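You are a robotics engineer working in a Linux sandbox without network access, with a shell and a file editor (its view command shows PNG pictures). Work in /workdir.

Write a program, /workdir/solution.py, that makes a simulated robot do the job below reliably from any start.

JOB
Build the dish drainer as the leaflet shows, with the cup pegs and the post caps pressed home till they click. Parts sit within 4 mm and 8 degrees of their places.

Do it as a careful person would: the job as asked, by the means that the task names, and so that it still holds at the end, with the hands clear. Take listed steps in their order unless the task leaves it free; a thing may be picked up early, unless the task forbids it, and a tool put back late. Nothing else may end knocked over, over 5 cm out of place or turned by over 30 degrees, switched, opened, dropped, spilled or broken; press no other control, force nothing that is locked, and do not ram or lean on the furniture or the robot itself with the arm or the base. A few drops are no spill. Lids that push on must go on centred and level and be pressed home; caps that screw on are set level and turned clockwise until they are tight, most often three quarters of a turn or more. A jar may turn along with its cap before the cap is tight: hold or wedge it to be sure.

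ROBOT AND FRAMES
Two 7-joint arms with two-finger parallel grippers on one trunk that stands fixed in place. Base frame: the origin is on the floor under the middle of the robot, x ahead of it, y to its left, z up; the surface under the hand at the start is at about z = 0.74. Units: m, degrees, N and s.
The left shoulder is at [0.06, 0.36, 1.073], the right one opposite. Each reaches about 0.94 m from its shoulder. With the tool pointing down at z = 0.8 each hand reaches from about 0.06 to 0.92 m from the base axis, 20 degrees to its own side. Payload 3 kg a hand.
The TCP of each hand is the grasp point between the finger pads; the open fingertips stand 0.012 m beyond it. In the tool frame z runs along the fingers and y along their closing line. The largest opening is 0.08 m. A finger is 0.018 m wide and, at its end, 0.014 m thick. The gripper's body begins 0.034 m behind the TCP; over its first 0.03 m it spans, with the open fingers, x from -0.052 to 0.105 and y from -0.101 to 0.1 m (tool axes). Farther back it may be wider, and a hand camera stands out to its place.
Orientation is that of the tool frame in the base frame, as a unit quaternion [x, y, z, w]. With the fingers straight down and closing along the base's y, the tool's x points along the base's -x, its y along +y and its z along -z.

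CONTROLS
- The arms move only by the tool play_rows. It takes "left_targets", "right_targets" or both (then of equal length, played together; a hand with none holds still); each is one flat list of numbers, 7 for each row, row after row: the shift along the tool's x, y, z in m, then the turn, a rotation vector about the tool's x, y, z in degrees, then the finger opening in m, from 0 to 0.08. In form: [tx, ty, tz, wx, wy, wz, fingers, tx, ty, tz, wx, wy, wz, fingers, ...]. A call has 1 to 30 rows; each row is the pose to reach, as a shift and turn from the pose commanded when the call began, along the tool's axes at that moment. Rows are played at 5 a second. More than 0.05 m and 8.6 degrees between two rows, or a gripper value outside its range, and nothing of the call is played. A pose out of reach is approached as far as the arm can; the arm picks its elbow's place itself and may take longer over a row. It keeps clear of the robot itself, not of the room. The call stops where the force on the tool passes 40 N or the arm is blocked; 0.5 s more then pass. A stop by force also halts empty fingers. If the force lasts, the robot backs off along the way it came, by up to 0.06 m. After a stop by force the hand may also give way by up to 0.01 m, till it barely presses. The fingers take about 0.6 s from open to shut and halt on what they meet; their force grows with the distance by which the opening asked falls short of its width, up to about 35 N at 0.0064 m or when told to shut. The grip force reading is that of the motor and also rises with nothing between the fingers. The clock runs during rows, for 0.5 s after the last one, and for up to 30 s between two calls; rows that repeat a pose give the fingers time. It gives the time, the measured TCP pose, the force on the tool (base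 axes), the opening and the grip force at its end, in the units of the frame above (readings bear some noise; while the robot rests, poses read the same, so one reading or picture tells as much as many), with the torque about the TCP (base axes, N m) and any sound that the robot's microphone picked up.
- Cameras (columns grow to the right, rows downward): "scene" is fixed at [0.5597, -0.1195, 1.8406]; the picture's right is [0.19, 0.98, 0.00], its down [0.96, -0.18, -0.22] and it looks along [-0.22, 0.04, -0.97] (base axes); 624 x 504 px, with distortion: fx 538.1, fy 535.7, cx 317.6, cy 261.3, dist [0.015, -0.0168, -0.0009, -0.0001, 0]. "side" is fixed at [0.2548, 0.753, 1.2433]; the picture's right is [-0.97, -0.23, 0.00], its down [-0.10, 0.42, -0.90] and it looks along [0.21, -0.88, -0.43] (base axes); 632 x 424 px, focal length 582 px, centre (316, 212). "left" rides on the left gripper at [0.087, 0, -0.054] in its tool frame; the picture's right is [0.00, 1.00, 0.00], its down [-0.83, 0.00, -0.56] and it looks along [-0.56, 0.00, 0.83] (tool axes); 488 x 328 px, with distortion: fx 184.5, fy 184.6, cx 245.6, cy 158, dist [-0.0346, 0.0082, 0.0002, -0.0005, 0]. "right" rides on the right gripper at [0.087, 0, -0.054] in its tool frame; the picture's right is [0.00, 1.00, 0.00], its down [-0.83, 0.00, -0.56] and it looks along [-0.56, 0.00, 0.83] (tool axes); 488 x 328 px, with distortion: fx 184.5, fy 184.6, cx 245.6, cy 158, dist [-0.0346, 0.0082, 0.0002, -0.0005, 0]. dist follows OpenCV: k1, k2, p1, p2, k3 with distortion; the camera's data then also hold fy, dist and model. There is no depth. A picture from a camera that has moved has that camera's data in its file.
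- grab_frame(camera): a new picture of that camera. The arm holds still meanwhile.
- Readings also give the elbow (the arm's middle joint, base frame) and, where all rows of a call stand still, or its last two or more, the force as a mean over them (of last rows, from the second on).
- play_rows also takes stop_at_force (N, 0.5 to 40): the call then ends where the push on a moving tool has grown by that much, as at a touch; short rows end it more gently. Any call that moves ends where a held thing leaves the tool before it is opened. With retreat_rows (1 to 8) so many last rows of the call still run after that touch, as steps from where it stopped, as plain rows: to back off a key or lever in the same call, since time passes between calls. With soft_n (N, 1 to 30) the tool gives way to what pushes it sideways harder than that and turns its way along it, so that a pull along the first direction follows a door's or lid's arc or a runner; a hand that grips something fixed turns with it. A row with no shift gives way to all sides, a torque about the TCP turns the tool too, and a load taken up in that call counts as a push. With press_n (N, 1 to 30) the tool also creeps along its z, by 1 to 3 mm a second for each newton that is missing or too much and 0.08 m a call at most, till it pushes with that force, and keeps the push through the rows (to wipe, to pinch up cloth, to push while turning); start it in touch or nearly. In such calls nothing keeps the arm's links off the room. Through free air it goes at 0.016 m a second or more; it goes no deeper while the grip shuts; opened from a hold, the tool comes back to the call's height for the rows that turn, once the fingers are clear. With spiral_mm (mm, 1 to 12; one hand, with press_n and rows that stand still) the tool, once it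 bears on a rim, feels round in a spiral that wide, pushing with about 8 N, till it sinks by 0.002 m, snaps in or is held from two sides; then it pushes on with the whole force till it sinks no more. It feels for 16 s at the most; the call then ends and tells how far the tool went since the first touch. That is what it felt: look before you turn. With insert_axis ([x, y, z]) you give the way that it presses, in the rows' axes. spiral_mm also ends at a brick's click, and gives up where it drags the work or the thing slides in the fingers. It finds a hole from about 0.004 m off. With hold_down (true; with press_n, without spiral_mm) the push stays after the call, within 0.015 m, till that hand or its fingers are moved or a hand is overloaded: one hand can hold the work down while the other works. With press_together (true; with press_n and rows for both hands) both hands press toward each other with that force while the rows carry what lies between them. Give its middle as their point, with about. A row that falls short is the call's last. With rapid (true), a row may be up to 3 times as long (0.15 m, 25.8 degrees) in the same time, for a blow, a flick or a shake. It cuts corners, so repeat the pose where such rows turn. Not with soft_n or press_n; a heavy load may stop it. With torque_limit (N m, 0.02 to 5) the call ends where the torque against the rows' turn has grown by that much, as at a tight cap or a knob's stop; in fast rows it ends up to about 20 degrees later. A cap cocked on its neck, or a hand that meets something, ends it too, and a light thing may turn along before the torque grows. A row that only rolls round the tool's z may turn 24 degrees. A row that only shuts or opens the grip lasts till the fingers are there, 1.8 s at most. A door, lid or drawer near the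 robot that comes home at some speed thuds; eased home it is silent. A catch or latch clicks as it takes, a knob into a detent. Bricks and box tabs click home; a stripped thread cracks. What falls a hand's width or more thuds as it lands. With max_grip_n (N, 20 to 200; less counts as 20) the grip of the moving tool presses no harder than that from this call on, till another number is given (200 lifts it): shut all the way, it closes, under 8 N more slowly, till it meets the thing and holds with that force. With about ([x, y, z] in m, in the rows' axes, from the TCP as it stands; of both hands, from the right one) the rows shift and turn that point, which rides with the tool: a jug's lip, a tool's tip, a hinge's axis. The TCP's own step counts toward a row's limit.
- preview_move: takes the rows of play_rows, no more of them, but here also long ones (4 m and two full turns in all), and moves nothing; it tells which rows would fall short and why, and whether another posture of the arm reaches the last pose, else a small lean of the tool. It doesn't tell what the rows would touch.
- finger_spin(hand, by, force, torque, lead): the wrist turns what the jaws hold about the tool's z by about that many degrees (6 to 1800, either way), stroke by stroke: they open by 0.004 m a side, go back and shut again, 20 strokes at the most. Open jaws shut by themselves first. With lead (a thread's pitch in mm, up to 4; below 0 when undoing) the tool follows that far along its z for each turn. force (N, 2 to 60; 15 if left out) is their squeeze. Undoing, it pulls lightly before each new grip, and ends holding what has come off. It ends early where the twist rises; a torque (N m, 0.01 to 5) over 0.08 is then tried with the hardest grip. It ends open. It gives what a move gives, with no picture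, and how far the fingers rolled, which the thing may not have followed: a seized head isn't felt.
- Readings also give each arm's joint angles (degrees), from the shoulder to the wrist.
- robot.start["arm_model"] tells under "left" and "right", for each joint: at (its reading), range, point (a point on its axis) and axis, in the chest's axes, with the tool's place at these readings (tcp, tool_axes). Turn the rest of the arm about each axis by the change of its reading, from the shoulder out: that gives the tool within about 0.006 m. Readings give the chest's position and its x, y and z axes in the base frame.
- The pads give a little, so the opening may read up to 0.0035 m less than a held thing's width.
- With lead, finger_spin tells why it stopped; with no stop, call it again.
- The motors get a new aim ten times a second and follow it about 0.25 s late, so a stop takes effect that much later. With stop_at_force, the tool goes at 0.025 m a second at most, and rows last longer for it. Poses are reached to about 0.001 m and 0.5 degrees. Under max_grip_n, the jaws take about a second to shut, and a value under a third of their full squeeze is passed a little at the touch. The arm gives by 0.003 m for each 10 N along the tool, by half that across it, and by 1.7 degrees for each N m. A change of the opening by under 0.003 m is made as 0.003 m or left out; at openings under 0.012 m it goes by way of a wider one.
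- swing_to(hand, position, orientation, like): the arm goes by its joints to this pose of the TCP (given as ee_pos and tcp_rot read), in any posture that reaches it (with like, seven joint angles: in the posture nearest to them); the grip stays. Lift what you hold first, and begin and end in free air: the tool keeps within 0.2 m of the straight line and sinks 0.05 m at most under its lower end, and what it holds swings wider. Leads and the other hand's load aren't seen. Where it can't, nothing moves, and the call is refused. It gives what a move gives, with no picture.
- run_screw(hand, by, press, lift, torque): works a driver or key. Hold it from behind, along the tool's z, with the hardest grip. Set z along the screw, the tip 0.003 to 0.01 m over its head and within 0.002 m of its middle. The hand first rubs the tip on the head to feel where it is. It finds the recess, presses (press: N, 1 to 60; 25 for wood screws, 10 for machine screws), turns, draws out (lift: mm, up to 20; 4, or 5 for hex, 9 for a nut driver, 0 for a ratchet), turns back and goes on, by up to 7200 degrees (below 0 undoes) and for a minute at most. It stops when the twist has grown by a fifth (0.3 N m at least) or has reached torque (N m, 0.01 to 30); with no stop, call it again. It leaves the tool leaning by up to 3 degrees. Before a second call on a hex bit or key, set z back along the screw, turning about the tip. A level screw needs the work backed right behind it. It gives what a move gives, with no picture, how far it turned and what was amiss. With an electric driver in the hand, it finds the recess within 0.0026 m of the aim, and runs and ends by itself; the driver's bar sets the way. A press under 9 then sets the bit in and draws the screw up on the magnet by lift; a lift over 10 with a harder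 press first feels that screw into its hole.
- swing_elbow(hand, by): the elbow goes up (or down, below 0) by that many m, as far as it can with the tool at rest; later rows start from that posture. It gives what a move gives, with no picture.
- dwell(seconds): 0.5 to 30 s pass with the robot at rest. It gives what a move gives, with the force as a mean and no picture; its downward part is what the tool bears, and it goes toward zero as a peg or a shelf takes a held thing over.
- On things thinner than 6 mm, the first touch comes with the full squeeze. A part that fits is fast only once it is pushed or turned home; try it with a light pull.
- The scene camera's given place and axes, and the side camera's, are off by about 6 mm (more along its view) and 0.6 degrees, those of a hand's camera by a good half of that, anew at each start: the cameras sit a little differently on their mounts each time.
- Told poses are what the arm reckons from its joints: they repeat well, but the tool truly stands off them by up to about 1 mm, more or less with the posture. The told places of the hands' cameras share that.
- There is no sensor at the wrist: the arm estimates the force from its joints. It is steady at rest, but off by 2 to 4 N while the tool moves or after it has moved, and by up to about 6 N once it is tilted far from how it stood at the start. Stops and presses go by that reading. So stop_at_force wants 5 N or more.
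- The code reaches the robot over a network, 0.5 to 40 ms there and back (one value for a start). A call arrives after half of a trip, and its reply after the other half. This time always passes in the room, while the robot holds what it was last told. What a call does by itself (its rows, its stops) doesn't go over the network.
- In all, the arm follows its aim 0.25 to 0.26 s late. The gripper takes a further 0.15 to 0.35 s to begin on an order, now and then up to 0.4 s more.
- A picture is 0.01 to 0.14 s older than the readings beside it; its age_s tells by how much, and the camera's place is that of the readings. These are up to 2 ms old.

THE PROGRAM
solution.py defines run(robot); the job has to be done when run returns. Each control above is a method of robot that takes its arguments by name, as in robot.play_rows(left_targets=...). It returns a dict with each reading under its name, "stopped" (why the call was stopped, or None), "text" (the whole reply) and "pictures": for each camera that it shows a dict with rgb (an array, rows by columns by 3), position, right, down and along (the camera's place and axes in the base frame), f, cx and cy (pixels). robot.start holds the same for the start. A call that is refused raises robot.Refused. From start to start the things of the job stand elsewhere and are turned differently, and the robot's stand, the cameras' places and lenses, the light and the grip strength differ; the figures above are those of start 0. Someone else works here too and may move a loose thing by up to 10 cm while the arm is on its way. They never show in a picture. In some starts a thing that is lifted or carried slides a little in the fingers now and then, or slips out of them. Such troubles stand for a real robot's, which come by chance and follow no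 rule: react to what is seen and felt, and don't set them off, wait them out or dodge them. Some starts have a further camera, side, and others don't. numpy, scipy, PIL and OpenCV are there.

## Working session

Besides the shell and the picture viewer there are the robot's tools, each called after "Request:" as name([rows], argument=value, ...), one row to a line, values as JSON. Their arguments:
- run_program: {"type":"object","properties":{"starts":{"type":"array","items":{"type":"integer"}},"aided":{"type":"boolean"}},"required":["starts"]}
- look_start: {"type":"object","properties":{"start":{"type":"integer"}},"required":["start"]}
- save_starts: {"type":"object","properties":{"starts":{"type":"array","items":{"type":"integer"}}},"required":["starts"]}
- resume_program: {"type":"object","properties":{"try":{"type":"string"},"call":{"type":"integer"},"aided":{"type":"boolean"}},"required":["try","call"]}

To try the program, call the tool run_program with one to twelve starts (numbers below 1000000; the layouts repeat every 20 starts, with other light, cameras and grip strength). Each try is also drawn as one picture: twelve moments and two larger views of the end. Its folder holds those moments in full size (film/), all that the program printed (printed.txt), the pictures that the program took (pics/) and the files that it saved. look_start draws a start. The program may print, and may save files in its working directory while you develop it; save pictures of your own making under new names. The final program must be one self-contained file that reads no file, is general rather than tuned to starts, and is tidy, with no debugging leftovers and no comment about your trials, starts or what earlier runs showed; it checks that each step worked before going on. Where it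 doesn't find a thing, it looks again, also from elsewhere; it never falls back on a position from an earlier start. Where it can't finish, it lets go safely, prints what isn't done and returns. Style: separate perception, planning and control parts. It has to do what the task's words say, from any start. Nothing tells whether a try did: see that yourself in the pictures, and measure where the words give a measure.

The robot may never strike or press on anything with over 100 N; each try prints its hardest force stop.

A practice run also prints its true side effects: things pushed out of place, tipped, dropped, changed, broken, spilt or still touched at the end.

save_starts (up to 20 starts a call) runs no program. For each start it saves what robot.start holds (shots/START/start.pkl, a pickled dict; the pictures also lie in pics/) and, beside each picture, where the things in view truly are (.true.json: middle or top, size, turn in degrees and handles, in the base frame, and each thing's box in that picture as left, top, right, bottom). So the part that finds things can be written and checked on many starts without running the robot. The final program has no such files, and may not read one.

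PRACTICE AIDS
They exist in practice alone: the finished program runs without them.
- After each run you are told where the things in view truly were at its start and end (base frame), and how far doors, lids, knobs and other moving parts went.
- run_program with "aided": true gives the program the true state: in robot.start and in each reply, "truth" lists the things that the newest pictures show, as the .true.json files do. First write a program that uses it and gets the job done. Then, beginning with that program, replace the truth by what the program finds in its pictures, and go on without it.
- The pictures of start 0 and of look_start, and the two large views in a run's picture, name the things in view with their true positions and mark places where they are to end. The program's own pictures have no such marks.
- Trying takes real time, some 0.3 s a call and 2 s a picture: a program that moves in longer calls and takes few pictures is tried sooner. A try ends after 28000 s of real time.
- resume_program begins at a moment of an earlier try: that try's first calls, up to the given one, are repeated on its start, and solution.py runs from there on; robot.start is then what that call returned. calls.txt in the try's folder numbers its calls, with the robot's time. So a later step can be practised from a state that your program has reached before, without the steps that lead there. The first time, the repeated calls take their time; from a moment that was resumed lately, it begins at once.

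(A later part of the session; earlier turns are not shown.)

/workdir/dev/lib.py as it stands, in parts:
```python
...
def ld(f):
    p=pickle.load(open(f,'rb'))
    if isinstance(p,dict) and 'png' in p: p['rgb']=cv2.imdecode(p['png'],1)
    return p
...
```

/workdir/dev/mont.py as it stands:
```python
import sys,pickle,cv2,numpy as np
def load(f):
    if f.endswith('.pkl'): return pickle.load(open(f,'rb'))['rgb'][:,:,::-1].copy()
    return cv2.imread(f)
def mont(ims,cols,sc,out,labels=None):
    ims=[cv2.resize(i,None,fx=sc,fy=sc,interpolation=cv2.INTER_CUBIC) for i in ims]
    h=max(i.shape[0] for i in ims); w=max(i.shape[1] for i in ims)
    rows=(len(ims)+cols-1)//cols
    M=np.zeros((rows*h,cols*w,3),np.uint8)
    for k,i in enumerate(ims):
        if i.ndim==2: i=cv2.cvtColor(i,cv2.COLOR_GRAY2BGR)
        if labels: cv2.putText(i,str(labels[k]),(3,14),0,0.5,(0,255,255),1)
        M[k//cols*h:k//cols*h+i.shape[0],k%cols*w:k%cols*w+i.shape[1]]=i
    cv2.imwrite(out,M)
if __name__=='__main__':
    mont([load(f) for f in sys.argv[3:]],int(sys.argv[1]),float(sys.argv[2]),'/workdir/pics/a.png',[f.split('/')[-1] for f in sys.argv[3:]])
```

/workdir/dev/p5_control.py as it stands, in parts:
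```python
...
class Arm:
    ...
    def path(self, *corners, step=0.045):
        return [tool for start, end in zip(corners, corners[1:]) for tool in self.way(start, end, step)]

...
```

```bash
cd /workdir; cat dev/p5*.py dev/p7*.py
```

```text
# ---------------------------------------------------------------------------
# Control
# ---------------------------------------------------------------------------

class Trouble(Exception):
    """A step did not work."""


class Stuck(Exception):
    """The job cannot be finished."""


class Missed(Trouble):
    """A part has left the fingers, or is not where it was thought to be."""

    def __init__(self, shape, point):
        super().__init__(f"a {shape.name} has gone astray")
        self.shape, self.point = shape, point


class Arm:
    """One arm. Its poses are those that its camera's data give, which are the most exact."""

    def __init__(self, robot, side):
        self.robot, self.side = robot, side
        self.mount, self.bias, self.clicks = np.eye(4), np.zeros(3), 0
        self.load = self.origin = None
        self.read(robot.start)
        self.aim, self.opening = self.tool, min(self.width, 0.08)

    def read(self, reply):
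        self.tool = np.eye(4)
        self.tool[:3, :3] = Rotation.from_quat(reply[f"{self.side}_tcp_rot"]).as_matrix()
        self.tool[:3, 3] = reply[f"{self.side}_ee_pos"] + self.bias
        self.width = reply[f"{self.side}_gripper_width"]
        self.elbow = np.array(reply[f"{self.side}_elbow"])
        self.twisted = abs(reply[f"{self.side}_joint angles"][2]) > 70
        self.joints, self.text = reply[f"{self.side}_joint angles"], reply.get("text", "")  # DEBUG
        self.force = np.array(reply[f"{self.side}_contact_force"])  # DEBUG
        self.stopped = reply.get("stopped")
        _LAST.update(time=reply.get("time"))  # DEBUG
        heard = [line for line in reply.get("text", "").splitlines() if line.startswith("heard")]
        self.clicks += any("snap" in line or "click" in line for line in heard)
        if heard or self.stopped: note('   !', self.side, heard, (self.stopped or '').split(';')[0].replace('the force on the tool changed by as much as was asked', 'F'), self.tool, self.force)  # DEBUG

    def check_load(self):
        if self.load and (self.width < 0.003 or "left the tool" in (self.stopped or "")):
            shape, self.load, self.origin = self.load.shape, None, None
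            note('SLIP', shape.name, self.tool)  # DEBUG
            raise Missed(shape, self.tool[:3, 3])

    def look(self):
        reply = self.robot.grab_frame(camera=self.side)
        view = View(reply["pictures"][self.side], self.mount, self.width)
        self.bias = self.bias + view.tool[:3, 3] - self.tool[:3, 3]
        self.aim = self.tool = view.tool
        keep(reply, self.side, self)  # DEBUG
        return view

    def rows(self, poses):
        rows = [np.r_[difference(self.aim, goal), self.opening] for goal in poses]
        return {f"{self.side}_targets": np.concatenate(rows).tolist()}

    def order(self, control, goal, **arguments):
        """Call one of the robot's controls, which is to end at the goal; False if the call was stopped."""
        try:
            self.read(control(**arguments))
        except self.robot.Refused as refusal:
            raise Trouble(f"a move was refused: {refusal}") from refusal
        self.aim = self.tool if self.stopped else goal
        self.check_load()
        return not self.stopped

    def play(self, poses, **options):
        debug_drop(self, poses, options)  # DEBUG
        return self.order(self.robot.play_rows, poses[-1], **self.rows(poses), **options)

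    def swing_to_parking(self):
        goal = parking(self.side)
        note('SWING', self.side, self.tool, np.round(self.joints))  # DEBUG
        self.order(self.robot.swing_to, goal, hand=self.side, position=goal[:3, 3].tolist(),
                   orientation=Rotation.from_matrix(goal[:3, :3]).as_quat().tolist(), like=PARKED_JOINTS)

    def raise_elbow(self):
        """Bring the elbow back up, if it has drifted round to one side."""
        reach = unit((wrist(self.side, self.tool) - shoulder(self.side)) * (1, 1, 0))
        note('   elbow', self.side, round(np.cross(reach, self.elbow - shoulder(self.side))[2], 3), np.round(self.joints))  # DEBUG
        if abs(np.cross(reach, self.elbow - shoulder(self.side))[2]) > 0.1:
            self.order(self.robot.swing_elbow, self.aim, hand=self.side, by=0.2)
            note('   raised', self.side, round(np.cross(reach, self.elbow - shoulder(self.side))[2], 3), np.round(self.joints), difference(self.aim, self.tool) * 1e3)  # DEBUG

    def way(self, start, end, step=0.045, turn=8.0):
        """Poses along a straight line, turning the way that the wrist's range allows."""
        first, last = (np.r_[tool[:3, 3], tool_angles(self.side, tool)] for tool in (start, end))
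        change = last - first
        count = int(max(np.linalg.norm(change[:3]) / step, np.linalg.norm(change[3:]) / turn)) + 1
        return [aimed(*(first + change * k / count)) for k in range(1, count + 1)]

    def path(self, *corners, step=0.045):
        return [tool for start, end in zip(corners, corners[1:]) for tool in self.way(start, end, step)]

    def move(self, *goals, step=0.045, **options):
        """Go through the goals in free air; False if the arm was stopped or fell short."""
        poses = self.path(self.aim, *goals, step=step) + [goals[-1]]
        for first in range(0, len(poses), 30):
            if not self.play(poses[first:first + 30], **options):
                return False
            error = difference(self.aim, self.tool)
            if np.linalg.norm(error[:3]) > 0.006 or np.linalg.norm(error[3:]) > 2:
                note('   short', self.side, self.aim, error * [1e3, 1e3, 1e3, 1, 1, 1], np.round(self.joints), [l[-90:] for l in self.text.splitlines() if 'row' in l and 'short' in l or 'would' in l or 'reach' in l][:1])  # DEBUG
                self.aim = self.tool
                return False
        return True

    def creep(self, goal):
        """Go slowly to the goal, among things; False if the hand touched one."""
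        return self.move(goal, step=0.008, stop_at_force=8)

    def close_in(self, goal, tolerance):
        """Bring the open fingers round a part; False, and back out, if they touch more than this short of it."""
        start = self.aim
        if self.move(goal, step=0.0045, stop_at_force=7):
            return True
        note(' touch', (self.tool - goal)[:3, 3] * 1e3)  # DEBUG
        there = np.linalg.norm((self.tool - goal)[:3, 3]) < tolerance
        self.move(shifted(self.tool, *0.0007 * unit((start - goal)[:3, 3])) if there else start, step=0.005)
        return there

    def lift(self, height, step=0.045):
        self.move(shifted(self.aim, z=height), step=step)

    def push(self, z, force):
        """Go slowly down to this height, or until the tool bears with this force."""
        poses = self.way(self.aim, at_height(self.aim, z), 0.0025)
        for first in range(0, len(poses), 25):
            if not self.play(poses[first:first + 25], stop_at_force=force):
                break
        note('   push', round(z, 4), self.tool, self.force)  # DEBUG
        if not self.stopped:
            self.play([at_height(self.aim, self.tool[2, 3])] * 2)

    def feel_round(self):
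        """Search in a spiral for the hole that the held part has missed."""
        down = (self.aim[:3, :3].T @ [0, 0, -1]).tolist()
        self.play([self.aim] * 10, press_n=10, spiral_mm=4, insert_axis=down)
        self.aim = self.tool

    def grip(self, width):
        """Shut the fingers; False, with the fingers open again, if what they meet is not this wide."""
        opening, self.opening = self.opening, 0.0
        self.play([self.aim] * 3)
        note(' grip', self.width, self.force)  # DEBUG
        holds = abs(self.width + 0.001 - width) < 0.003
        if not holds:
            self.release(opening)
        return holds

    def release(self, opening):
        self.opening, self.load, self.origin = min(opening, 0.08), None, None
        self.play([self.aim] * 3)


import pickle, time  # DEBUG
_LAST = {}  # DEBUG
_CFG = dict()  # DEBUG
_N = [0]  # DEBUG
def _fmt(a):  # DEBUG
    if isinstance(a, Fit): return '%s|%.2f,%d' % (_fmt(a.pose), a.support, a.count)  # DEBUG
    if isinstance(a, Stand): return '[%.1f t%d o%.0f]' % (a.cost, a.turn, a.opening * 1e3)  # DEBUG
    if isinstance(a, np.ndarray) and a.shape == (4, 4): return '(%.4f %.4f %.4f %.1f)' % (*a[:3, 3], heading(a))  # DEBUG
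    if isinstance(a, np.ndarray): return '[' + ' '.join('%.3g' % round(x, 4 if np.abs(a).max() < .1 else 2) for x in a.ravel()) + ']'  # DEBUG
    if isinstance(a, list): return '[' + ' '.join(map(_fmt, a)) + ']'  # DEBUG
    return str(a)  # DEBUG
def note(*a):  # DEBUG
    line = '%03d ' % _N[0] + ' '.join(map(_fmt, a))  # DEBUG
    if globals().get('_OFFLINE'): print(line)  # DEBUG
    else: open('log.txt', 'a').write(line + '\n')  # DEBUG
def keep(reply, cam, arm):  # DEBUG
    _N[0] += 1; picture = reply['pictures'][cam]  # DEBUG
    p = {k: v for k, v in picture.items() if k != 'rgb'}; p['png'] = cv2.imencode('.png', picture['rgb'])[1]  # DEBUG
    p['truth'] = reply.get('truth'); _LAST['truth'] = _LAST.get('truth', [])[-4:] + [p['truth'] or []]; p['time'] = _LAST.get('time')  # DEBUG
    if arm: p.update(w=arm.width, mount=arm.mount, side=arm.side)  # DEBUG
    pickle.dump(p, open('v%03d.pkl' % _N[0], 'wb'))  # DEBUG
def dump(name, w):  # DEBUG
    pickle.dump(dict(base=w.base, racks=[r.pose for r in w.racks], loose=[(p.shape.name, p.pose) for p in w.loose], built=[(s.name, i) for (s, i), p in w.built.items() if p[2, 3] > 0], holes={s.name: h for s, h in w.holes.items()}, table=w.table, bench=w.bench, clutter=w.clutter), open(name + '.pkl', 'wb'))  # DEBUG
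def debug_hold(view, shape, held, tag):  # DEBUG
    pickle.dump((shape.name, held, tag), open('h%03d.pkl' % _N[0], 'wb'))  # DEBUG
_RNG = []  # DEBUG
def debug_arm_drop(arm, part):  # DEBUG
    shape = part.shape; _LAST['part'] = part  # DEBUG
    if not _RNG: _RNG.append(np.random.default_rng(int(abs(arm.robot.start['pictures']['scene']['position'][0]) * 1e4) + _CFG.get('seed', 0)))  # DEBUG
    arm.fuse = None  # DEBUG
    if _RNG[0].random() < _CFG.get(shape.name.split()[1], 0) and _LAST.get('n', 0) < _CFG.get('most', 99) and _N[0] > 25: arm.fuse = _RNG[0].uniform(0.06, _CFG.get('far', 0.6))  # DEBUG
def debug_drop(arm, poses, options):  # DEBUG
    if not arm.load or getattr(arm, 'fuse', None) is None: return  # DEBUG
    last = arm.aim  # DEBUG
    for k, p in enumerate(poses):  # DEBUG
        arm.fuse -= np.linalg.norm(p[:3, 3] - last[:3, 3]); last = p  # DEBUG
        if arm.fuse < 0 or (options and k == 4):  # DEBUG
            rows = np.array(list(arm.rows(poses[:k + 3]).values())[0]).reshape(-1, 7); rows[k:, 6] = arm.width + 0.012  # DEBUG
            arm.read(arm.robot.play_rows(**{arm.side + '_targets': rows.ravel().tolist()}))  # DEBUG
            shape, arm.aim, arm.load, arm.fuse, arm.origin = arm.load.shape, arm.tool, None, None, None; _LAST['n'] = _LAST.get('n', 0) + 1  # DEBUG
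            note('INJECT', p); raise Missed(shape, arm.tool[:3, 3])  # DEBUG
def debug_truth(part):  # DEBUG
    ts = [t for ts in _LAST.get('truth', []) for t in ts if t['name'] == part.shape.name]  # DEBUG
    t = min(ts, key=lambda t: np.linalg.norm(part.middle - t['centre']), default=None)  # DEBUG
    return t and 'true %s %s' % (_fmt((part.middle - t['centre']) * 1e3), t.get('tilt'))  # DEBUG
```

```bash
cd /workdir; sed -n 1,290p dev/p6*.py
```

```text
# ---------------------------------------------------------------------------
# The job
# ---------------------------------------------------------------------------

MOST_STEPS = 90


class Job:
    def __init__(self, robot):
        self.robot, self.world = robot, None
        self.arms = {side: Arm(robot, side) for side in SIDES}
        self.barred, self.missed = [], []

    # -- getting about

    def park(self, arm):
        """Bring a hand out of the way; a level one first goes forward, round its own shoulder."""
        goal, sign = parking(arm.side), SIDES[arm.side]
        if apart(arm.tool, goal) < 0.02 and not arm.twisted:
            return
        if tilt(arm.aim @ DOWN) > 70:
            self.travel(arm, self.over_all(arm, shifted(arm.aim, 0.08, 0.1 * sign)))
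            self.travel(arm, aimed(0.5, 0.4 * sign, 1.08, -60 * sign))
        if not self.travel(arm, goal) or arm.twisted:
            arm.move(at_height(arm.aim, max(arm.aim[2, 3], goal[2, 3])))
            arm.swing_to_parking()
        arm.raise_elbow()

    def travel(self, arm, goal):
        """Up, across and down to the goal; a load is carried round the tall things."""
        corners = [arm.aim[:2, 3], goal[:2, 3]]
        if arm.load and arm.load.shape not in (HOOP, RAIL):
            corners = plan_route(self.world, arm.side, arm.aim, goal)
        angles = np.linspace(tool_angles(arm.side, arm.aim), tool_angles(arm.side, goal), len(corners))
        height = max(arm.aim[2, 3], goal[2, 3])
        way = [aimed(*corner, height, *angle) for corner, angle in zip(corners, angles)]
        if self.world:
            height = max(height, cruising_height(self.world, arm.path(*way), arm.load))
        if arm.load: note('  route', np.array(corners).ravel(), round(height, 3))  # DEBUG
        way = [within_reach(arm.side, at_height(tool, height), 0) for tool in way]
        if arm.move(*way, goal) or arm.stopped:
            return not arm.stopped
        arm.raise_elbow()
        return arm.move(way[-1], goal)

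    def over_all(self, arm, tool):
        """The pose, raised if need be to clear what lies under it."""
        return at_height(tool, max(tool[2, 3], cruising_height(self.world, [tool], arm.load))) if self.world else tool

    def take_over(self, side):
        """The arm of this side, with the other one out of its way."""
        for arm in self.arms.values():
            if arm.side != side or arm.twisted:
                self.park(arm)
        self.arms[side].raise_elbow()
        return self.arms[side]

    def view_from(self, arm, *place):
        goal = self.over_all(arm, viewpoint(arm.side, *place))
        if not self.travel(arm, goal) and apart(arm.tool, goal) > 0.05:
            self.park(arm)
            self.travel(arm, goal)
        return arm.look()

    def scene_view(self):
        for arm in self.arms.values():
            self.park(arm)
        reply = self.robot.grab_frame(camera="scene")
        keep(reply, "scene", None)  # DEBUG
        return View(reply["pictures"]["scene"])

    # -- finding things

    def locate_base(self, scene):
        """The base's rough pose, from the scene camera or else from the hands."""
        base = find_base(scene)
        for side, y in (("right", -0.15), ("left", 0.05), ("right", -0.4), ("left", 0.3)):
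            if base is None:
                base = find_base(self.view_from(self.take_over(side), 0.48, y, 0.41, 0, 20))
        if base is None:
            raise Trouble("the drainer's base was not found")
        return at_height(upright(base), TABLE)

    def calibrate(self, arm, base):
        """Find the camera's seat from views of the base; gives these views and the base's pose."""
        sign = SIDES[arm.side]
        for shift in (0, 0.02, -0.02):
            x, y = base[0, 3], base[1, 3] + shift
            views = [self.view_from(arm, x - 0.05, y + 0.03 * sign, 0.40, 0, 25)]
            found = find_base(views[0])
            if found is not None:
                base = at_height(upright(found), TABLE)
            x, y = base[0, 3], base[1, 3] + shift
            views += [self.view_from(arm, x + dx, y + dy * sign, height, yaw * sign) for dx, dy, height, yaw in
                      ((-0.045, -0.07, 0.23, 55), (-0.06, 0.03, 0.17, 0), (-0.07, -0.03, 0.23, 0), (0, 0.09, 0.23, -90))]
            result = calibrate(views, base)
            if result:
                arm.mount = result[0]
                note('calibrated', arm.side, difference(np.eye(4), result[0]), result[1])  # DEBUG
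                return views, result[1]
        raise Trouble(f"the {arm.side} hand's camera could not be calibrated")

    def side_views(self, arm, base, places):
        x, y = base[:2, 3]
        return [self.view_from(arm, x + dx, y + dy * SIDES[arm.side], 0.41, 0, pitch) for dx, dy, pitch in places]

    def survey(self):
        for arm in self.arms.values():
            arm.opening = 0.0
            arm.move(at_height(arm.aim, 1.08))
        scene = self.scene_view()
        base, views = self.locate_base(scene), []
        for side in SIDES:
            arm = self.take_over(side)
            close, base = self.calibrate(arm, base)
            views += close + self.side_views(arm, base, ((-0.04, 0.30, 25), (0.06, 0.47, 5)))
        seen = find_base(scene)
        if seen is not None and apart(seen, base) < 0.03:
            scene.remount(inverse(scene.told) @ base @ inverse(upright(seen)) @ scene.told)
            views.append(scene)
        self.world = World(base)
        self.world.survey(views)
        for support, places in ((0.65, ((-0.12, 0.18, 25), (0.1, 0.28, 15))), (0.58, ((-0.1, 0.5, 25), (0, 0.1, 10)))):
            if self.world.missing():
                for side in SIDES:
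                    views += self.side_views(self.take_over(side), base, places)
                self.world.survey(views, support)
        dump('world', self.world)  # DEBUG

    def look_round(self, point, height, spread):
        """Views of a point from several sides, by the arm that is nearer to it."""
        x, y = point[:2]
        arm = self.take_over(min(SIDES, key=lambda side: np.linalg.norm((point - shoulder(side))[:2])))
        arm.opening = 0.0
        return [self.view_from(arm, x + dx * spread, y + dy * spread, height, 0, 15)
                for dx, dy in ((-0.3, 0), (-1.2, 0.8), (0.1, 1), (0.1, -1), (-1.2, -0.8))]

    def examine(self, part):
        """The part as close views show it, or None if they show none."""
        height = part.middle[2] - TABLE + (0.26 if part.shape is RAIL else 0.16)
        views = self.look_round(part.middle, height, 0.12 if part.shape is RAIL else 0.06)
        self.world.refresh(views, part.middle)
        strays = self.world.find_stray(views, part.shape, part.middle, 0.05, 0.006)
        return strays[0] if strays else None

    def hunt(self, shape, point):
        """Search for a part: round a point, then all over the table, and then all again from nearer."""
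        world = self.world
        for height, step, area in ((0.33, 0.3, (0.42, 0.5, -0.52, 0.5)), (0.25, 0.22, (0.37, 0.6, -0.6, 0.52))):
            zones = table_grid(step, TABLE, area).reshape(-1, 3)
            zones = sorted(zones[world.on_table(zones)], key=lambda zone: np.linalg.norm(zone - point))
            for zone in [point, *zones]:
                note('HUNT', shape.name, zone)  # DEBUG
                dump('d%03d' % _N[0], world)  # DEBUG
                views = self.look_round(zone, height, 0.4 * step)
                world.refresh(views, zone)
                for guess in world.find_stray(views, shape, zone, 0.8 * step, 0.02)[:3]:
                    if part := self.examine(guess):
                        note('FOUND', shape.name, part.middle, round(tilt(part.pose)), debug_truth(part))  # DEBUG
                        world.take_in(part)
                        return
        raise Stuck(f"no further {shape.name} was found that the hands can get at")

    def track_base(self, views, radius, carried=()):
        """Refine the base's pose on these views; False if they don't show it where it was."""
        world = self.world
        guess = at_height(world.base, TABLE + 0.0005)
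        found = fit(views, BASE, guess, freed(BASE), world.solids() + list(carried), radius)
        note(' base', found)  # DEBUG
        if found.support > 0.55 and found.count > 100:
            world.base = found.pose
        return found.support > 0.55

    def refind_base(self, arm):
        x, y = self.world.base[:2, 3]
        for dx, dy in ((-0.05, 0), (-0.1, 0.1), (-0.1, -0.1)):
            view = self.view_from(arm, x + dx, y + dy, 0.40, 0, 25)
            base = find_base(view, 0.4)
            if base is not None:
                self.world.base = upright(base)
                if self.track_base([view], 0.008):
                    return
        raise Trouble("the drainer's base is lost")

    # -- taking

    def measure(self, arm, plan, giver):
        """Look at the part from two heights, and end just over it; gives its pose as the hand faces it."""
        part, shape = plan.part, plan.part.shape
        racked = shape in IN_RACK
        model, solids = shape.sunk(0.015) if racked else shape, self.world.solids(part)
        spread, variants = freed(shape) + (0, 0, 0, 2, 0.3, 0) * np.array(racked), leanings(shape)
        place = upright(part.pose) @ pose(yaw=plan.take.turn)
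        if giver:
            pads = inverse(place) @ giver.tool
            spread = freed(shape) + (0, 0, 0.002, 3, 3, 0)
            variants = [pads @ pose(pitch=swing) @ inverse(pads) for swing in spaced(-12, 12, 2)]
        top = place[2, 3] + shape.height
        over = at_height(place @ plan.grip, max(top + 0.15, TABLE + 0.21))
        views = []
        if shape is RAIL or giver:
            aside = place[:3, 1] if shape is RAIL else over[:3, 1]
            self.travel(arm, within_reach(arm.side, shifted(over, *(0.11 * aside))))
            views.append(arm.look())
        if not self.travel(arm, over):
            self.bar(arm, place @ plan.grip)
        views.insert(0, arm.look())
        first = fit(views, model, place, spread, solids, 0.012, variants)
        note(' high', first, difference(upright(first.pose), first.pose)[3:5])  # DEBUG
        if first.support < 0.5:
            self.lose(part)
        if not arm.creep(at_height(gripping(first.pose, plan.grip), top + 0.035)):
            self.bar(arm, place @ plan.grip)
        low = arm.look()
        second = fit([low], model, first.pose, None, solids, 0.003)
        both = fit([low] + views, model, first.pose, spread, solids)
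        note(' low', second, both, difference(upright(both.pose), both.pose)[3:5])  # DEBUG
        if min(second.support, both.support) < 0.45:
            self.lose(part)
        part.pose = both.pose @ pose(yaw=-plan.take.turn)
        return both.pose

    def bar(self, arm, tool):
        self.barred.append((arm.side, tool))
        raise Trouble("the hand did not get to its place")

    def lose(self, part):
        if part not in self.world.loose:
            raise Trouble(f"a {part.shape.name} could not be handed over")
        self.world.loose.remove(part)
        raise Missed(part.shape, part.middle)

    def take(self, arm, plan, giver=None):
        """Grip a standing part and draw it clear of its place, or of the giver's fingers."""
        part, shape = plan.part, plan.part.shape
        arm.opening = plan.take.opening
        place = self.measure(arm, plan, giver)
        goal = gripping(place, plan.grip)
        arm.move(at_height(goal, arm.aim[2, 3]))
        if not arm.close_in(goal, 0.004):
            self.bar(arm, goal)
        if not arm.grip(HANDLING[shape].width):
            self.lose(part)
        if giver:
            giver.release(giver.width + 0.016)
            giver.move(giver.aim @ pose(z=-0.06), step=0.01)
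        else:
            self.world.loose.remove(part)
        view = arm.look()
        arm.load = Thing(shape, settled(inverse(view.tool) @ place, plan.grip))
        arm.origin = arm.aim if shape in IN_RACK and not giver else None
        debug_arm_drop(arm, plan.part)  # DEBUG
        debug_hold(view, shape, arm.load.pose, 'grip')  # DEBUG
        arm.lift(0.03, step=0.015)

    def pick_up(self, arm, grasp):
        """Grip a part that lies anyhow, and lift it clear."""
        part, views = grasp.part, []
        arm.opening = grasp.opening
        for rise, aside in ((0.1, 0.04), (0.1, -0.04), (0, 0)):
            ready = part.pose @ grasp.grip @ pose(z=-0.03)
            if rise:
                there = self.travel(arm, self.over_all(arm, shifted(ready @ pose(y=aside), z=rise)))
            else:
                there = arm.move(at_height(ready, arm.aim[2, 3])) and arm.creep(ready)
            if not there:
                self.bar(arm, part.pose @ grasp.grip)
            views.insert(0, arm.look())
            found = fit_fallen(views, part.model, part.pose, self.world.screens(part))
            note(' lying', found, difference(part.pose @ grasp.grip, found.pose @ grasp.grip) * [1e3, 1e3, 1e3, 1, 1, 1])  # DEBUG
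            if found.support < 0.4 and found.count > 40:
                self.lose(part)
            part.pose = found.pose
        goal = part.pose @ grasp.grip
        arm.move(goal @ pose(z=-0.03), step=0.005)
        if not arm.close_in(goal, 0.0025):
            self.bar(arm, goal)
        if not arm.grip(grasp.width):
            arm.move(goal @ pose(z=-0.03), step=0.005)
            self.barred.append((arm.side, goal))
            self.lose(part)
        self.world.loose.remove(part)
        arm.load = Thing(part.shape, inverse(arm.tool) @ skewing(arm.tool, grasp.skew) @ part.pose)
        arm.look()  # DEBUG
        if not arm.move(shifted(arm.aim, z=0.05), step=0.005, stop_at_force=12):
            arm.move(goal, step=0.005, stop_at_force=7)
            arm.release(grasp.opening)
            self.barred.append((arm.side, goal))
```

```bash
cd /workdir; sed -n 291,545p dev/p6*.py
```

```text
            raise Missed(part.shape, part.middle)

    def check_hold(self, arm, view):
        """The held part's pose in the tool frame, as it is now."""
        shape, held = arm.load.shape, arm.load.pose
        handling = HANDLING[shape]
        debug_hold(view, shape, held, 'hold')  # DEBUG
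        if shape is POST and arm.width < handling.width - 0.005:
            found = fit_held(view, shape, held, 0.015, 0.036)
        elif handling.swing or handling.slide:
            found = fit_held(view, shape, held, -0.003, handling.slide)
        else:
            return held
        note('   hold', round(arm.width, 4), difference(held @ pose(z=handling.height), found.pose @ pose(z=handling.height)) * [1e3, 1e3, 1e3, 1, 1, 1], round(found.support, 2))  # DEBUG
        return found.pose if found.support > 0.45 else held

    # -- putting

    def line_up(self, arm, plan, index):
        """Bring the held part to just over its place; gives the tool's pose that would seat it."""
        shape, world = plan.part.shape, self.world
        entry, held, views = HANDLING[shape].entry, arm.load.pose, []

        def goal(rise):
            return shifted(world.slot(shape, index) @ pose(yaw=plan.put.turn) @ inverse(held), z=rise)

        if not self.travel(arm, at_height(goal(0), max(goal(0.08)[2, 3], TABLE + 0.23))):
            self.bar(arm, goal(0))
        for radius in (0.008, 0):
            views.insert(0, arm.look())
            held = self.check_hold(arm, views[0])
            if shape is not RAIL and not self.track_base(views, radius, Thing(shape, arm.tool @ held).solids):
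                self.refind_base(arm)
                return None
            arm.creep(goal(entry + 0.02) if radius else at_height(goal(0), arm.aim[2, 3]))
        return goal(0)

    def seat(self, arm, plan, index, feel):
        """Try once to bring the held part home."""
        shape = plan.part.shape
        handling, clicks = HANDLING[shape], arm.clicks
        seated = self.line_up(arm, plan, index)
        if seated is None:
            return False
        home = seated[2, 3]
        arm.push(home - 0.012, 10 if handling.margin else 20)
        if feel and arm.tool[2, 3] > home + handling.entry / 2:
            arm.feel_round()
            arm.push(home - 0.012, 10 if handling.margin else 20)
        note(' seated', round((arm.tool[2, 3] - home) * 1e3, 1), arm.clicks - clicks, (arm.tool[:2, 3] - seated[:2, 3]) * 1e3)  # DEBUG
        if handling.margin is None:
            if arm.clicks == clicks and arm.tool[2, 3] < home + handling.entry / 2:
                if apart(arm.tool, seated) < 0.003:
                    arm.push(home - 0.02, 33)
                if arm.clicks == clicks and arm.tool[2, 3] < home + 0.001:
                    arm.origin = None
                    raise Trouble(f"a {shape.name} has turned in the fingers")
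            return arm.clicks > clicks
        view = arm.look()
        error = difference(self.world.slot(shape, index) @ pose(yaw=plan.put.turn),
                           view.tool @ self.check_hold(arm, view))
        note(' error', error * [1e3, 1e3, 1e3, 1, 1, 1])  # DEBUG
        return error[2] < handling.margin and np.linalg.norm(error[:2]) < 0.005

    def put(self, arm, plan, index):
        shape = plan.part.shape
        for attempt in range(4):
            if self.seat(arm, plan, index, attempt > 0):
                arm.release(plan.put.opening)
                arm.lift(shape.height - HANDLING[shape].height + 0.04)
                self.inspect(arm, shape, index)
                return
            arm.lift(0.04, step=0.01)
        raise Trouble(f"a {shape.name} does not go home")

    def inspect(self, arm, shape, index):
        """Measure how the fitted part sits, against the base in the same pictures."""
        world, solids = self.world, self.world.solids()
        views = [arm.look()]
        arm.lift(0.09)
        views.append(arm.look())
        if shape is not RAIL:
            self.track_base(views, 0)
        slot = world.slot(shape, index)
        model = shape.sunk(0.019) if shape in IN_RACK else shape
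        found = fit(views, model, slot, SEATED, solids, 0.002, leanings(shape), 0.01)
        error = difference(slot @ pose(z=shape.height / 2), found.pose @ pose(z=shape.height / 2))  # DEBUG
        note(' check', found, error * [1e3, 1e3, 1e3, 1, 1, 1])  # DEBUG
        if HANDLING[shape].margin and not (found.support > 0.45 and sits_at(shape, found.pose, slot)):
            raise Missed(shape, slot[:3, 3])
        world.fitted(shape, index, found.pose)

    def set_down(self, arm, goal, opening, into_holes):
        """Lower the load till it rests, let go and rise clear of it."""
        height, rest = arm.load.shape.height, goal[2, 3]
        there = self.travel(arm, self.over_all(arm, shifted(goal, z=0.1))) and arm.creep(shifted(goal, z=0.03))
        if there:
            arm.push(rest - 0.002, 6)
            if into_holes and arm.tool[2, 3] > rest + 0.006:
                arm.feel_round()
                arm.push(rest - 0.002, 6)
        if not there or arm.tool[2, 3] > rest + (0.006 if into_holes else 0.03):
            arm.origin = None
            self.bar(arm, goal)
        arm.release(opening)
        arm.look()  # DEBUG
        arm.lift(height + 0.03, step=0.015)

    def lay_down(self, arm):
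        """Let go of the load in its rack or else at a free place, where it is to be looked for again."""
        load, goal = arm.load, arm.origin
        if goal is None:
            goal = plan_laying_down(self.world, arm.side, load, arm.width, self.barred)
        if goal is None:
            raise Trouble(f"there is no room to lay a {load.shape.name} down")
        note('LAY', load.shape.name, goal, tool_angles(arm.side, goal), round(tilt(goal @ load.pose)))  # DEBUG
        self.set_down(arm, goal, arm.width + 0.016, goal is arm.origin)
        self.missed.append((load.shape, carry(goal, load.middle)))

    # -- the steps

    def set_aside(self, plan, place):
        note('ASIDE', plan.part.shape.name, 0, plan.side, plan.part.pose, place, plan.take, plan.put)  # DEBUG
        arm, part = self.take_over(plan.side), plan.part
        if part.seat in self.world.built:
            del self.world.built[part.seat]
            self.world.loose.append(part)
        self.take(arm, plan)
        goal = place @ pose(yaw=plan.put.turn) @ inverse(arm.load.pose)
        self.set_down(arm, goal, plan.put.opening, part.shape in IN_RACK)
        self.world.loose.append(Thing(part.shape, place))

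    def check_base(self, arm):
        x, y = self.world.base[:2, 3]
        if not self.track_base([self.view_from(arm, x - 0.05, y + dy, 0.27) for dy in (-0.06, 0.06)], 0.008):
            self.refind_base(arm)

    def install(self, plan, index):
        note('INSTALL', plan.part.shape.name, index, plan.side, round(plan.cost, 1), plan.part.pose, 'lean', round(tool_angles('left', plan.grip)[1]), plan.take, plan.put)  # DEBUG
        arm = self.take_over(plan.side)
        if plan.part.shape is RAIL:
            self.check_base(arm)
        self.take(arm, plan)
        self.put(arm, plan, index)

    def hand_over(self, giver, index):
        """Hold the load upright for the other hand, which takes it from above and fits it."""
        world, shape, taker = self.world, giver.load.shape, self.arms[OTHER[giver.side]]
        if not self.travel(giver, self.over_all(giver, offer(giver.side, inverse(giver.load.pose)))):
            raise Trouble(f"a {shape.name} could not be handed over")
        world.hands = [Thing(hand_shape(giver.width, 0.008), giver.tool)]
        part = Thing(shape, giver.tool @ giver.load.pose)
        plan = plan_move(world, [part], world.slot(shape, index), self.barred, [taker.side])
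        if plan is None:
            raise Trouble(f"a {shape.name} could not be handed over")
        note('INSTALL', shape.name, index, plan.side, round(plan.cost, 1), plan.part.pose, 'lean', round(tool_angles('left', plan.grip)[1]), plan.take, plan.put)  # DEBUG
        if shape is RAIL:
            self.check_base(taker)
        self.take(taker, plan, giver)
        world.hands = []
        taker.lift(0.05)
        self.park(giver)
        self.put(taker, plan, index)

    def retrieve(self, part, index):
        """Get at a part that lies badly, and fit it if its place is given; or clear the way for that."""
        target = None if index is None else self.world.slot(part.shape, index)
        grasp, move = plan_retrieval(self.world, part, target, self.barred)
        if grasp is None:
            part.hopeless = True
            note('HOPELESS', part.shape.name, part.middle)  # DEBUG
            raise Missed(part.shape, part.middle)
        note('RESCUE', part.shape.name, index, grasp.side, round(grasp.cost, 1), grasp.handed, 'skew', grasp.skew, [b.shape.name for b in grasp.blockers], grasp.grip[:3, 3] * 1e3, tool_angles(grasp.side, part.pose @ grasp.grip), grasp.opening)  # DEBUG
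        if move:
            part.trapped = True
            self.set_aside(*move)
            return
        arm = self.take_over(grasp.side)
        self.pick_up(arm, grasp)
        if grasp.handed:
            self.hand_over(arm, index)
        else:
            self.lay_down(arm)

    def step(self, shape):
        """Do the next thing toward fitting a part of this shape."""
        world = self.world
        index, parts = world.open_slots(shape)[0], world.parts(shape)
        target = world.slot(shape, index)
        if self.missed:
            self.hunt(*self.missed.pop())
        elif strays := world.strays(shape):
            self.retrieve(strays[0], index if strays[0].shape is shape else None)
        elif not parts:
            self.hunt(shape, world.base[:3, 3])
        elif move := plan_clearing(world):
            self.set_aside(*move)
        elif plan := plan_move(world, parts, target, self.barred):
            self.install(plan, index)
        elif move := plan_relay(world, parts[0], target):
            self.set_aside(*move)
        else:
            self.retrieve(parts[0], index)

    def withdraw(self):
        """Bring both hands clear, and empty; a hand without a load goes first."""
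        for arm in sorted(self.arms.values(), key=lambda arm: (arm.load is not None, tilt(arm.aim @ DOWN))):
            for _ in range(4):
                try:
                    if arm.load:
                        self.lay_down(arm)
                    self.park(arm)
                    break
                except Trouble as trouble:
                    self.record(trouble)
            if self.world:
                self.world.hands = []

    def record(self, trouble):
        note('TROUBLE', trouble)  # DEBUG
        if isinstance(trouble, Missed):
            self.missed.append((trouble.shape, trouble.point))

    def undone(self):
        """How many parts of each shape are still to be fitted, in the leaflet's order."""
        counts = {shape: len(self.world.open_slots(shape) if self.world else ON_BASE[shape]) for shape in ORDER}
        return {shape: count for shape, count in counts.items() if count}

    def build(self):
        self.survey()
        for _ in range(MOST_STEPS):
            if not self.undone():
                return
            try:
                self.step(next(iter(self.undone())))
            except Trouble as trouble:
                self.record(trouble)
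                self.withdraw()
        raise Stuck("too many steps went wrong")


def run(robot):
    job = Job(robot)
    try:
        job.build()
    except (Trouble, Stuck) as reason:
        print(f"Gave up: {reason}.")
        print("Not fitted:", ", ".join(f"{count} x {shape.name}" for shape, count in job.undone().items()))
    job.withdraw()
```

```bash
cd /workdir; ls runs | tail -12; cat dev/ev.py; cat dev/sv.py; cat dev/lib.py; cat dev/brief.py
```

```text
023_start15
023_start17
023_start18
023_start19
023_start8
023_start9
024_start0
024_start12
024_start14
024_start2
024_start4
024_start7
import sys,glob,re
# compact event list: ev.py RUN [from to]
lo,hi=(int(sys.argv[2]),int(sys.argv[3])) if len(sys.argv)>3 else (0,9999)
for d in sorted(glob.glob('/workdir/runs/'+sys.argv[1]+'*')):
    print('==',d.split('/')[-1]); last='';k=0;out=[]
    for l in open(d+'/log.txt'):
        t=l.split()
        if not lo<=int(t[0])<=hi: continue
        if t[1] in('SLIP','INJECT','HUNT','FOUND','RESCUE','LAY','ASIDE','TROUBLE','SWING','short','touch','raised','HOPELESS','NUDGE','REFIT','AMISS'):
            s=l[4:].strip(); s=re.sub(r'(\d\.\d{3})\d+',r'\1',s); s=re.sub(r'\b(cup|plate|cutlery|corner|side|post) (peg|hoop|pot|post|rail|cap)\b',r'\2',s); s=re.sub(r'\b0\.','.',s)
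            if 'astray' in s: s='~'
            s=s[:150 if t[1]=='short' else 85]
            if out and out[-1][1]==s: out[-1][2]+=1
            else: out.append([t[0],s,1])
    line=''
    for n,s,k in out:
        if s[:4] in('SLIP','INJE','ASID') or len(line)>230: print(line); line=''
        line+=' | %s %s%s'%(n,s,' x%d'%k if k>1 else '')
    print(line)
import sys,pickle,cv2,numpy as np
# usage: sv.py run n n n run n n ...  -> montage of views
ims=[];d=None;sc=1;cols=3;crop=None
for a in sys.argv[1:]:
    if a.startswith('sc='): sc=float(a[3:]); continue
    if a.startswith('cols='): cols=int(a[5:]); continue
    if a.startswith('crop='): crop=list(map(int,a[5:].split(','))); continue
    if not a.isdigit(): d=a; continue
    p=pickle.load(open(f'/workdir/runs/{d}/v{int(a):03d}.pkl','rb')); im=cv2.imdecode(p['png'],1)[:,:,::-1]
    im=cv2.resize(im,(488,328)) if im.shape[1]!=488 else im
    if crop: im=im[crop[2]:crop[3],crop[0]:crop[1]]
    im=cv2.resize(im,None,fx=sc,fy=sc,interpolation=cv2.INTER_CUBIC).copy()
    cv2.putText(im,f'{d} {a}',(3,12),0,.45,(0,255,255),1); ims.append(im)
while len(ims)%cols: ims.append(ims[0]*0)
cv2.imwrite('/workdir/pics/a.png',np.vstack([np.hstack(ims[i:i+cols]) for i in range(0,len(ims),cols)]))
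import pickle,glob,sys,time
exec(''.join(open(f).read() for f in sorted(glob.glob('/workdir/dev/p[0-9]_*.py'))))
_OFFLINE=True
from mont import mont
np.set_printoptions(precision=4,suppress=True,linewidth=200)
SH={s.name:s for s in ORDER}
def ld(f):
    p=pickle.load(open(f,'rb'))
    if isinstance(p,dict) and 'png' in p: p['rgb']=cv2.imdecode(p['png'],1)
    return p
def lv(f,mount=None):
    p=ld(f); return View(p,p.get('mount',np.eye(4)) if mount is None else mount,p.get('w'))
def lw(f):
    d=ld(f); w=World(d['base']); w.racks=[Thing(RACK,p) for p in d['racks']]; w.loose=[Thing(SH[n],p) for n,p in d['loose']]
    w.built={(SH[n],i):ON_BASE[SH[n]][i] for n,i in d["built"]}; w.holes={SH[n]:h for n,h in d.get('holes',{}).items()} or {k:[r.pose@p for kk in ks for p in IN_RACK[kk]] for r,ks in zip(w.racks,((HOOP,),(PEG,POST))) for k in ks}; w.table=d['table']; w.bench=d.get('bench',w.table); w.clutter=d['clutter']; return w
def draw(view,items,sc=2,solids=(),crop=None):
    im=cv2.resize(np.clip(view.rgb,0,255).astype(np.uint8)[:,:,::-1],None,fx=sc,fy=sc,interpolation=cv2.INTER_CUBIC)
    cov=view.cover(solids)
    for sh,pl in items:
        e,px,n=view.visible_edges(sh,pl,cov)
        if len(px)==0: continue
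        off,cl=trace(view,px,n,e.cue,1.25)
        for p,o,c in zip(px,off,cl):
            q=(p+.5)*sc-.5
            cv2.circle(im,(int(round(q[0]*8)),int(round(q[1]*8))),8 if sc>2 else 4,(0,255,0) if c and abs(o)<.8 else (0,0,255),-1,cv2.LINE_AA,3)
    if crop: im=im[crop[2]*sc:crop[3]*sc,crop[0]*sc:crop[1]*sc]
    return im
def xy(T): return '(%.4f %.4f %.4f %.1f)'%(*T[:3,3],heading(T))
import sys,re,glob
def vec(l,k=0): return [float(x) for x in re.findall(r'\[([^\[\]]*)\]',l)[k].split()]
args=[a for a in sys.argv[1:] if a!='all']
for d in [x for a in args for x in sorted(glob.glob('/workdir/runs/'+a+'*'))]:
    print('==',d.split('/')[-1], open(d+'/printed.txt').read().strip()[-300:] if glob.glob(d+'/printed.txt') else '')
    out=[['',False]]
    def add(s,bad=False): out[-1][0]+=' '+s; out[-1][1]|=bad
    for l in open(d+'/log.txt'):
        t=l.split()
        if t[1] in('INSTALL','ASIDE'): out.append(['%s %s %s%s %s'%(t[0],t[1][0],t[3],t[4] if t[1][0]=='I' else '',t[5][0]+(' c'+t[6] if t[1][0]=='I' else '')),t[1][0]=='A' or float(t[6])>6])
        elif t[1]=='hold':
            v=vec(l)
            big=max(abs(v[0]),abs(v[1]))>1.2 or abs(v[2])>2.5 or max(map(abs,v[3:]))>1.5 or float(t[-1])<.45
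            if big: add('<%s w%s %s |%s>'%(t[0],t[2],' '.join('%.1f'%x for x in v),t[-1]),True)
        elif t[1]=='seated': add('s%s,%s'%(t[2],t[3]),abs(float(t[2]))>2.6 or out[-1][0].count(' s')>1)
        elif t[1] in('high','low','base'):
            s=min(map(float,re.findall(r'\|([\d.]+),',l)))
            if s<.62: add('%s:%s%.2f'%(t[0],t[1],s),True)
        elif t[1]=='TROUBLE' or t[1].isupper(): add(l.strip()[:110],True)
        elif t[1]=='short': add('short',True)
        elif t[1]=='!' and not re.search(r"\[(heard: snap)?\] (stopped in row \d+ \(\w+ hand\): F)? ?\(",l): add('!'+l[:3]+l[10:130].strip(),True)
        elif t[1]=='check':
            v=vec(l); s=float(l.split('|')[1].split(',')[0])
            if s<.6 or max(map(abs,v[:3]))>2: add('%s:check%.2f %s'%(t[0],s,v),True)
    print('\n'.join(s for s,b in out if b or 'all' in sys.argv))
```

```bash
cd /workdir; grep -v "elbow\| base \| high\| low \|stray\|route" runs/024_start4/log.txt | sed -n '/INJECT/,$p' | cut -c1-260 | head -90
```

```text
050 INJECT (0.3648 -0.2112 0.9700 168.4)
050 HUNT cup peg [0.44 -0.2 0.97]
060 FOUND cup peg [0.39 -0.33 0.76] 104 true [1.46 0.4 0.76] 103
060 RESCUE cup peg 0 left 6.7 True skew 0 [] [-8.85 -2.42 27.5] [-153 -0.87 14.6] 0.02
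061  lying (0.4294 -0.3032 0.7662 32.4)|0.93,117 [-2.05 -0.91 2.44 -0.11 -0.67 -0.39]
062  lying (0.4302 -0.3031 0.7682 32.3)|0.91,235 [0.72 0.7 -1.75 0.07 0.38 0.27]
063  lying (0.4302 -0.3031 0.7679 32.4)|0.88,345 [-0.04 -0.16 0.23 0.01 -0.23 0.05]
063  grip 0.012 [0.1 0.3 -0.5]
064 INSTALL cup peg 0 right 0.3 (0.3616 -0.0581 0.9222 -95.0) lean 0 [0.1 t105 o27] [0.2 t345 o27]
067  grip 0.0122 [1.2 -0.4 0]
068    ! right [heard: thud]  (0.5526 -0.1878 1.0831 164.4) [0.1 0.1 1.4]
068 INJECT (0.4779 -0.1969 1.0826 169.5)
068 HUNT cup peg [0.55 -0.19 1.08]
078 FOUND cup peg [0.56 -0.23 0.76] 93 true [1.04 -0 0.49] 92
078 RESCUE cup peg 0 right 13.2 False skew -15 [] [-9.5 -0.14 72] [-11.1 3.2 -0] 0.03308552338638466
079  lying (0.5103 -0.2309 0.7635 -176.1)|0.93,118 [0.53 -0.81 -0.08 0.46 1.7 0.94]
080  lying (0.5104 -0.2314 0.7624 -176.0)|0.90,235 [0.26 0.27 -0.61 -0.36 -1.33 -0.73]
081  lying (0.5105 -0.2312 0.7610 -175.8)|0.82,355 [0.14 0.42 -0.76 -0.45 -1.67 -0.21]
081  grip 0.0117 [0.9 0.1 0.3]
082 LAY cup peg (0.2817 0.0676 0.7585 -90.3) [89.7 -0 0] 90
082    ! right [] stopped in row 13 (right hand): F (0.2821 0.0696 0.7582 -90.6) [0 -0.9 -0.3]
082    push 0.7565 (0.2821 0.0696 0.7582 -90.6) [0 -0.9 -0.3]
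083 HUNT cup peg [0.28 0.04 0.75]
093 FOUND cup peg [0.28 0.04 0.75] 93 true [0.71 1.24 0.63] 92
093 RESCUE cup peg 0 right 1.9 True skew 0 [] [-6 0.02 38] [89.6 2.74 0] 0.027000000000000003
094  lying (0.2841 -0.0015 0.7408 108.0)|0.90,119 [-2.29 -2.4 7.76 -0 -3.43 -0.49]
095  lying (0.2842 -0.0013 0.7405 103.0)|0.74,236 [-0.12 -0.01 0.13 -0 -0.28 -0.04]
096  lying (0.2840 -0.0014 0.7407 102.1)|0.68,350 [0.07 0.13 -0.31 0 -0.08 0.03]
096    ! right [] stopped in row 8 (right hand): the force on the tool passed its limit at 40 N (the readings are from after the stop) (0.2841 0.0369 0.7520 -90.2) [0.4 0 -1.6]
096  touch [0.2 0.42 4.6]
096 TROUBLE the hand did not get to its place
096 HOPELESS cup peg [0.28 0.05 0.74]
096 HUNT cup peg [0.28 0.05 0.74]
101 HUNT cup peg [0.42 0.08 0.74]
101    raised left -0.073 [11 -16 53 140 30 61 45] [-0.19 -0 -0.05 -43.8 153 -37.3]
106 HUNT cup peg [0.42 -0.22 0.74]
111 HUNT cup peg [0.42 0.38 0.74]
116 HUNT cup peg [0.42 -0.52 0.74]
121 HUNT cup peg [0.28 0.05 0.74]
126 HUNT cup peg [0.37 0.06 0.74]
136 HUNT cup peg [0.37 -0.16 0.74]
141 HUNT cup peg [0.37 0.28 0.74]
151 HUNT cup peg [0.59 0.06 0.74]
156 HUNT cup peg [0.59 -0.16 0.74]
161 HUNT cup peg [0.59 0.28 0.74]
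166 HUNT cup peg [0.37 -0.38 0.74]
171 HUNT cup peg [0.37 0.5 0.74]
176 HUNT cup peg [0.59 -0.38 0.74]
181 HUNT cup peg [0.59 0.5 0.74]
186 HUNT cup peg [0.37 -0.6 0.74]
191 HUNT cup peg [0.59 -0.6 0.74]
```

```bash
cd /workdir; python3 dev/sv.py sc=1 cols=3 024_start4 89 92 93 94 95 96; python3 - <<'E'
import sys; sys.path.insert(0,'dev')
from lib import *
for n in (83,88,89,93,94,95,96,97):
    p=ld(f'runs/024_start4/v{n:03d}.pkl')
    print(n,p['time'],[(t['centre'],t.get('tilt')) for t in p['truth'] or [] if t['name']=='cup peg' and t['centre'][2]<0.77])
E
```

```text
83 526.8 [([0.281, 0.043, 0.748], 92)]
88 548.0 [([0.281, 0.043, 0.748], 92)]
89 587.9 [([0.281, 0.043, 0.748], 92)]
93 594.5 [([0.281, 0.043, 0.748], 92)]
94 635.5 [([0.281, 0.043, 0.748], 92)]
95 637.2 [([0.281, 0.043, 0.748], 92)]
96 643.0 [([0.281, 0.043, 0.748], 92)]
97 680.2 [([0.281, 0.043, 0.748], 92)]
```

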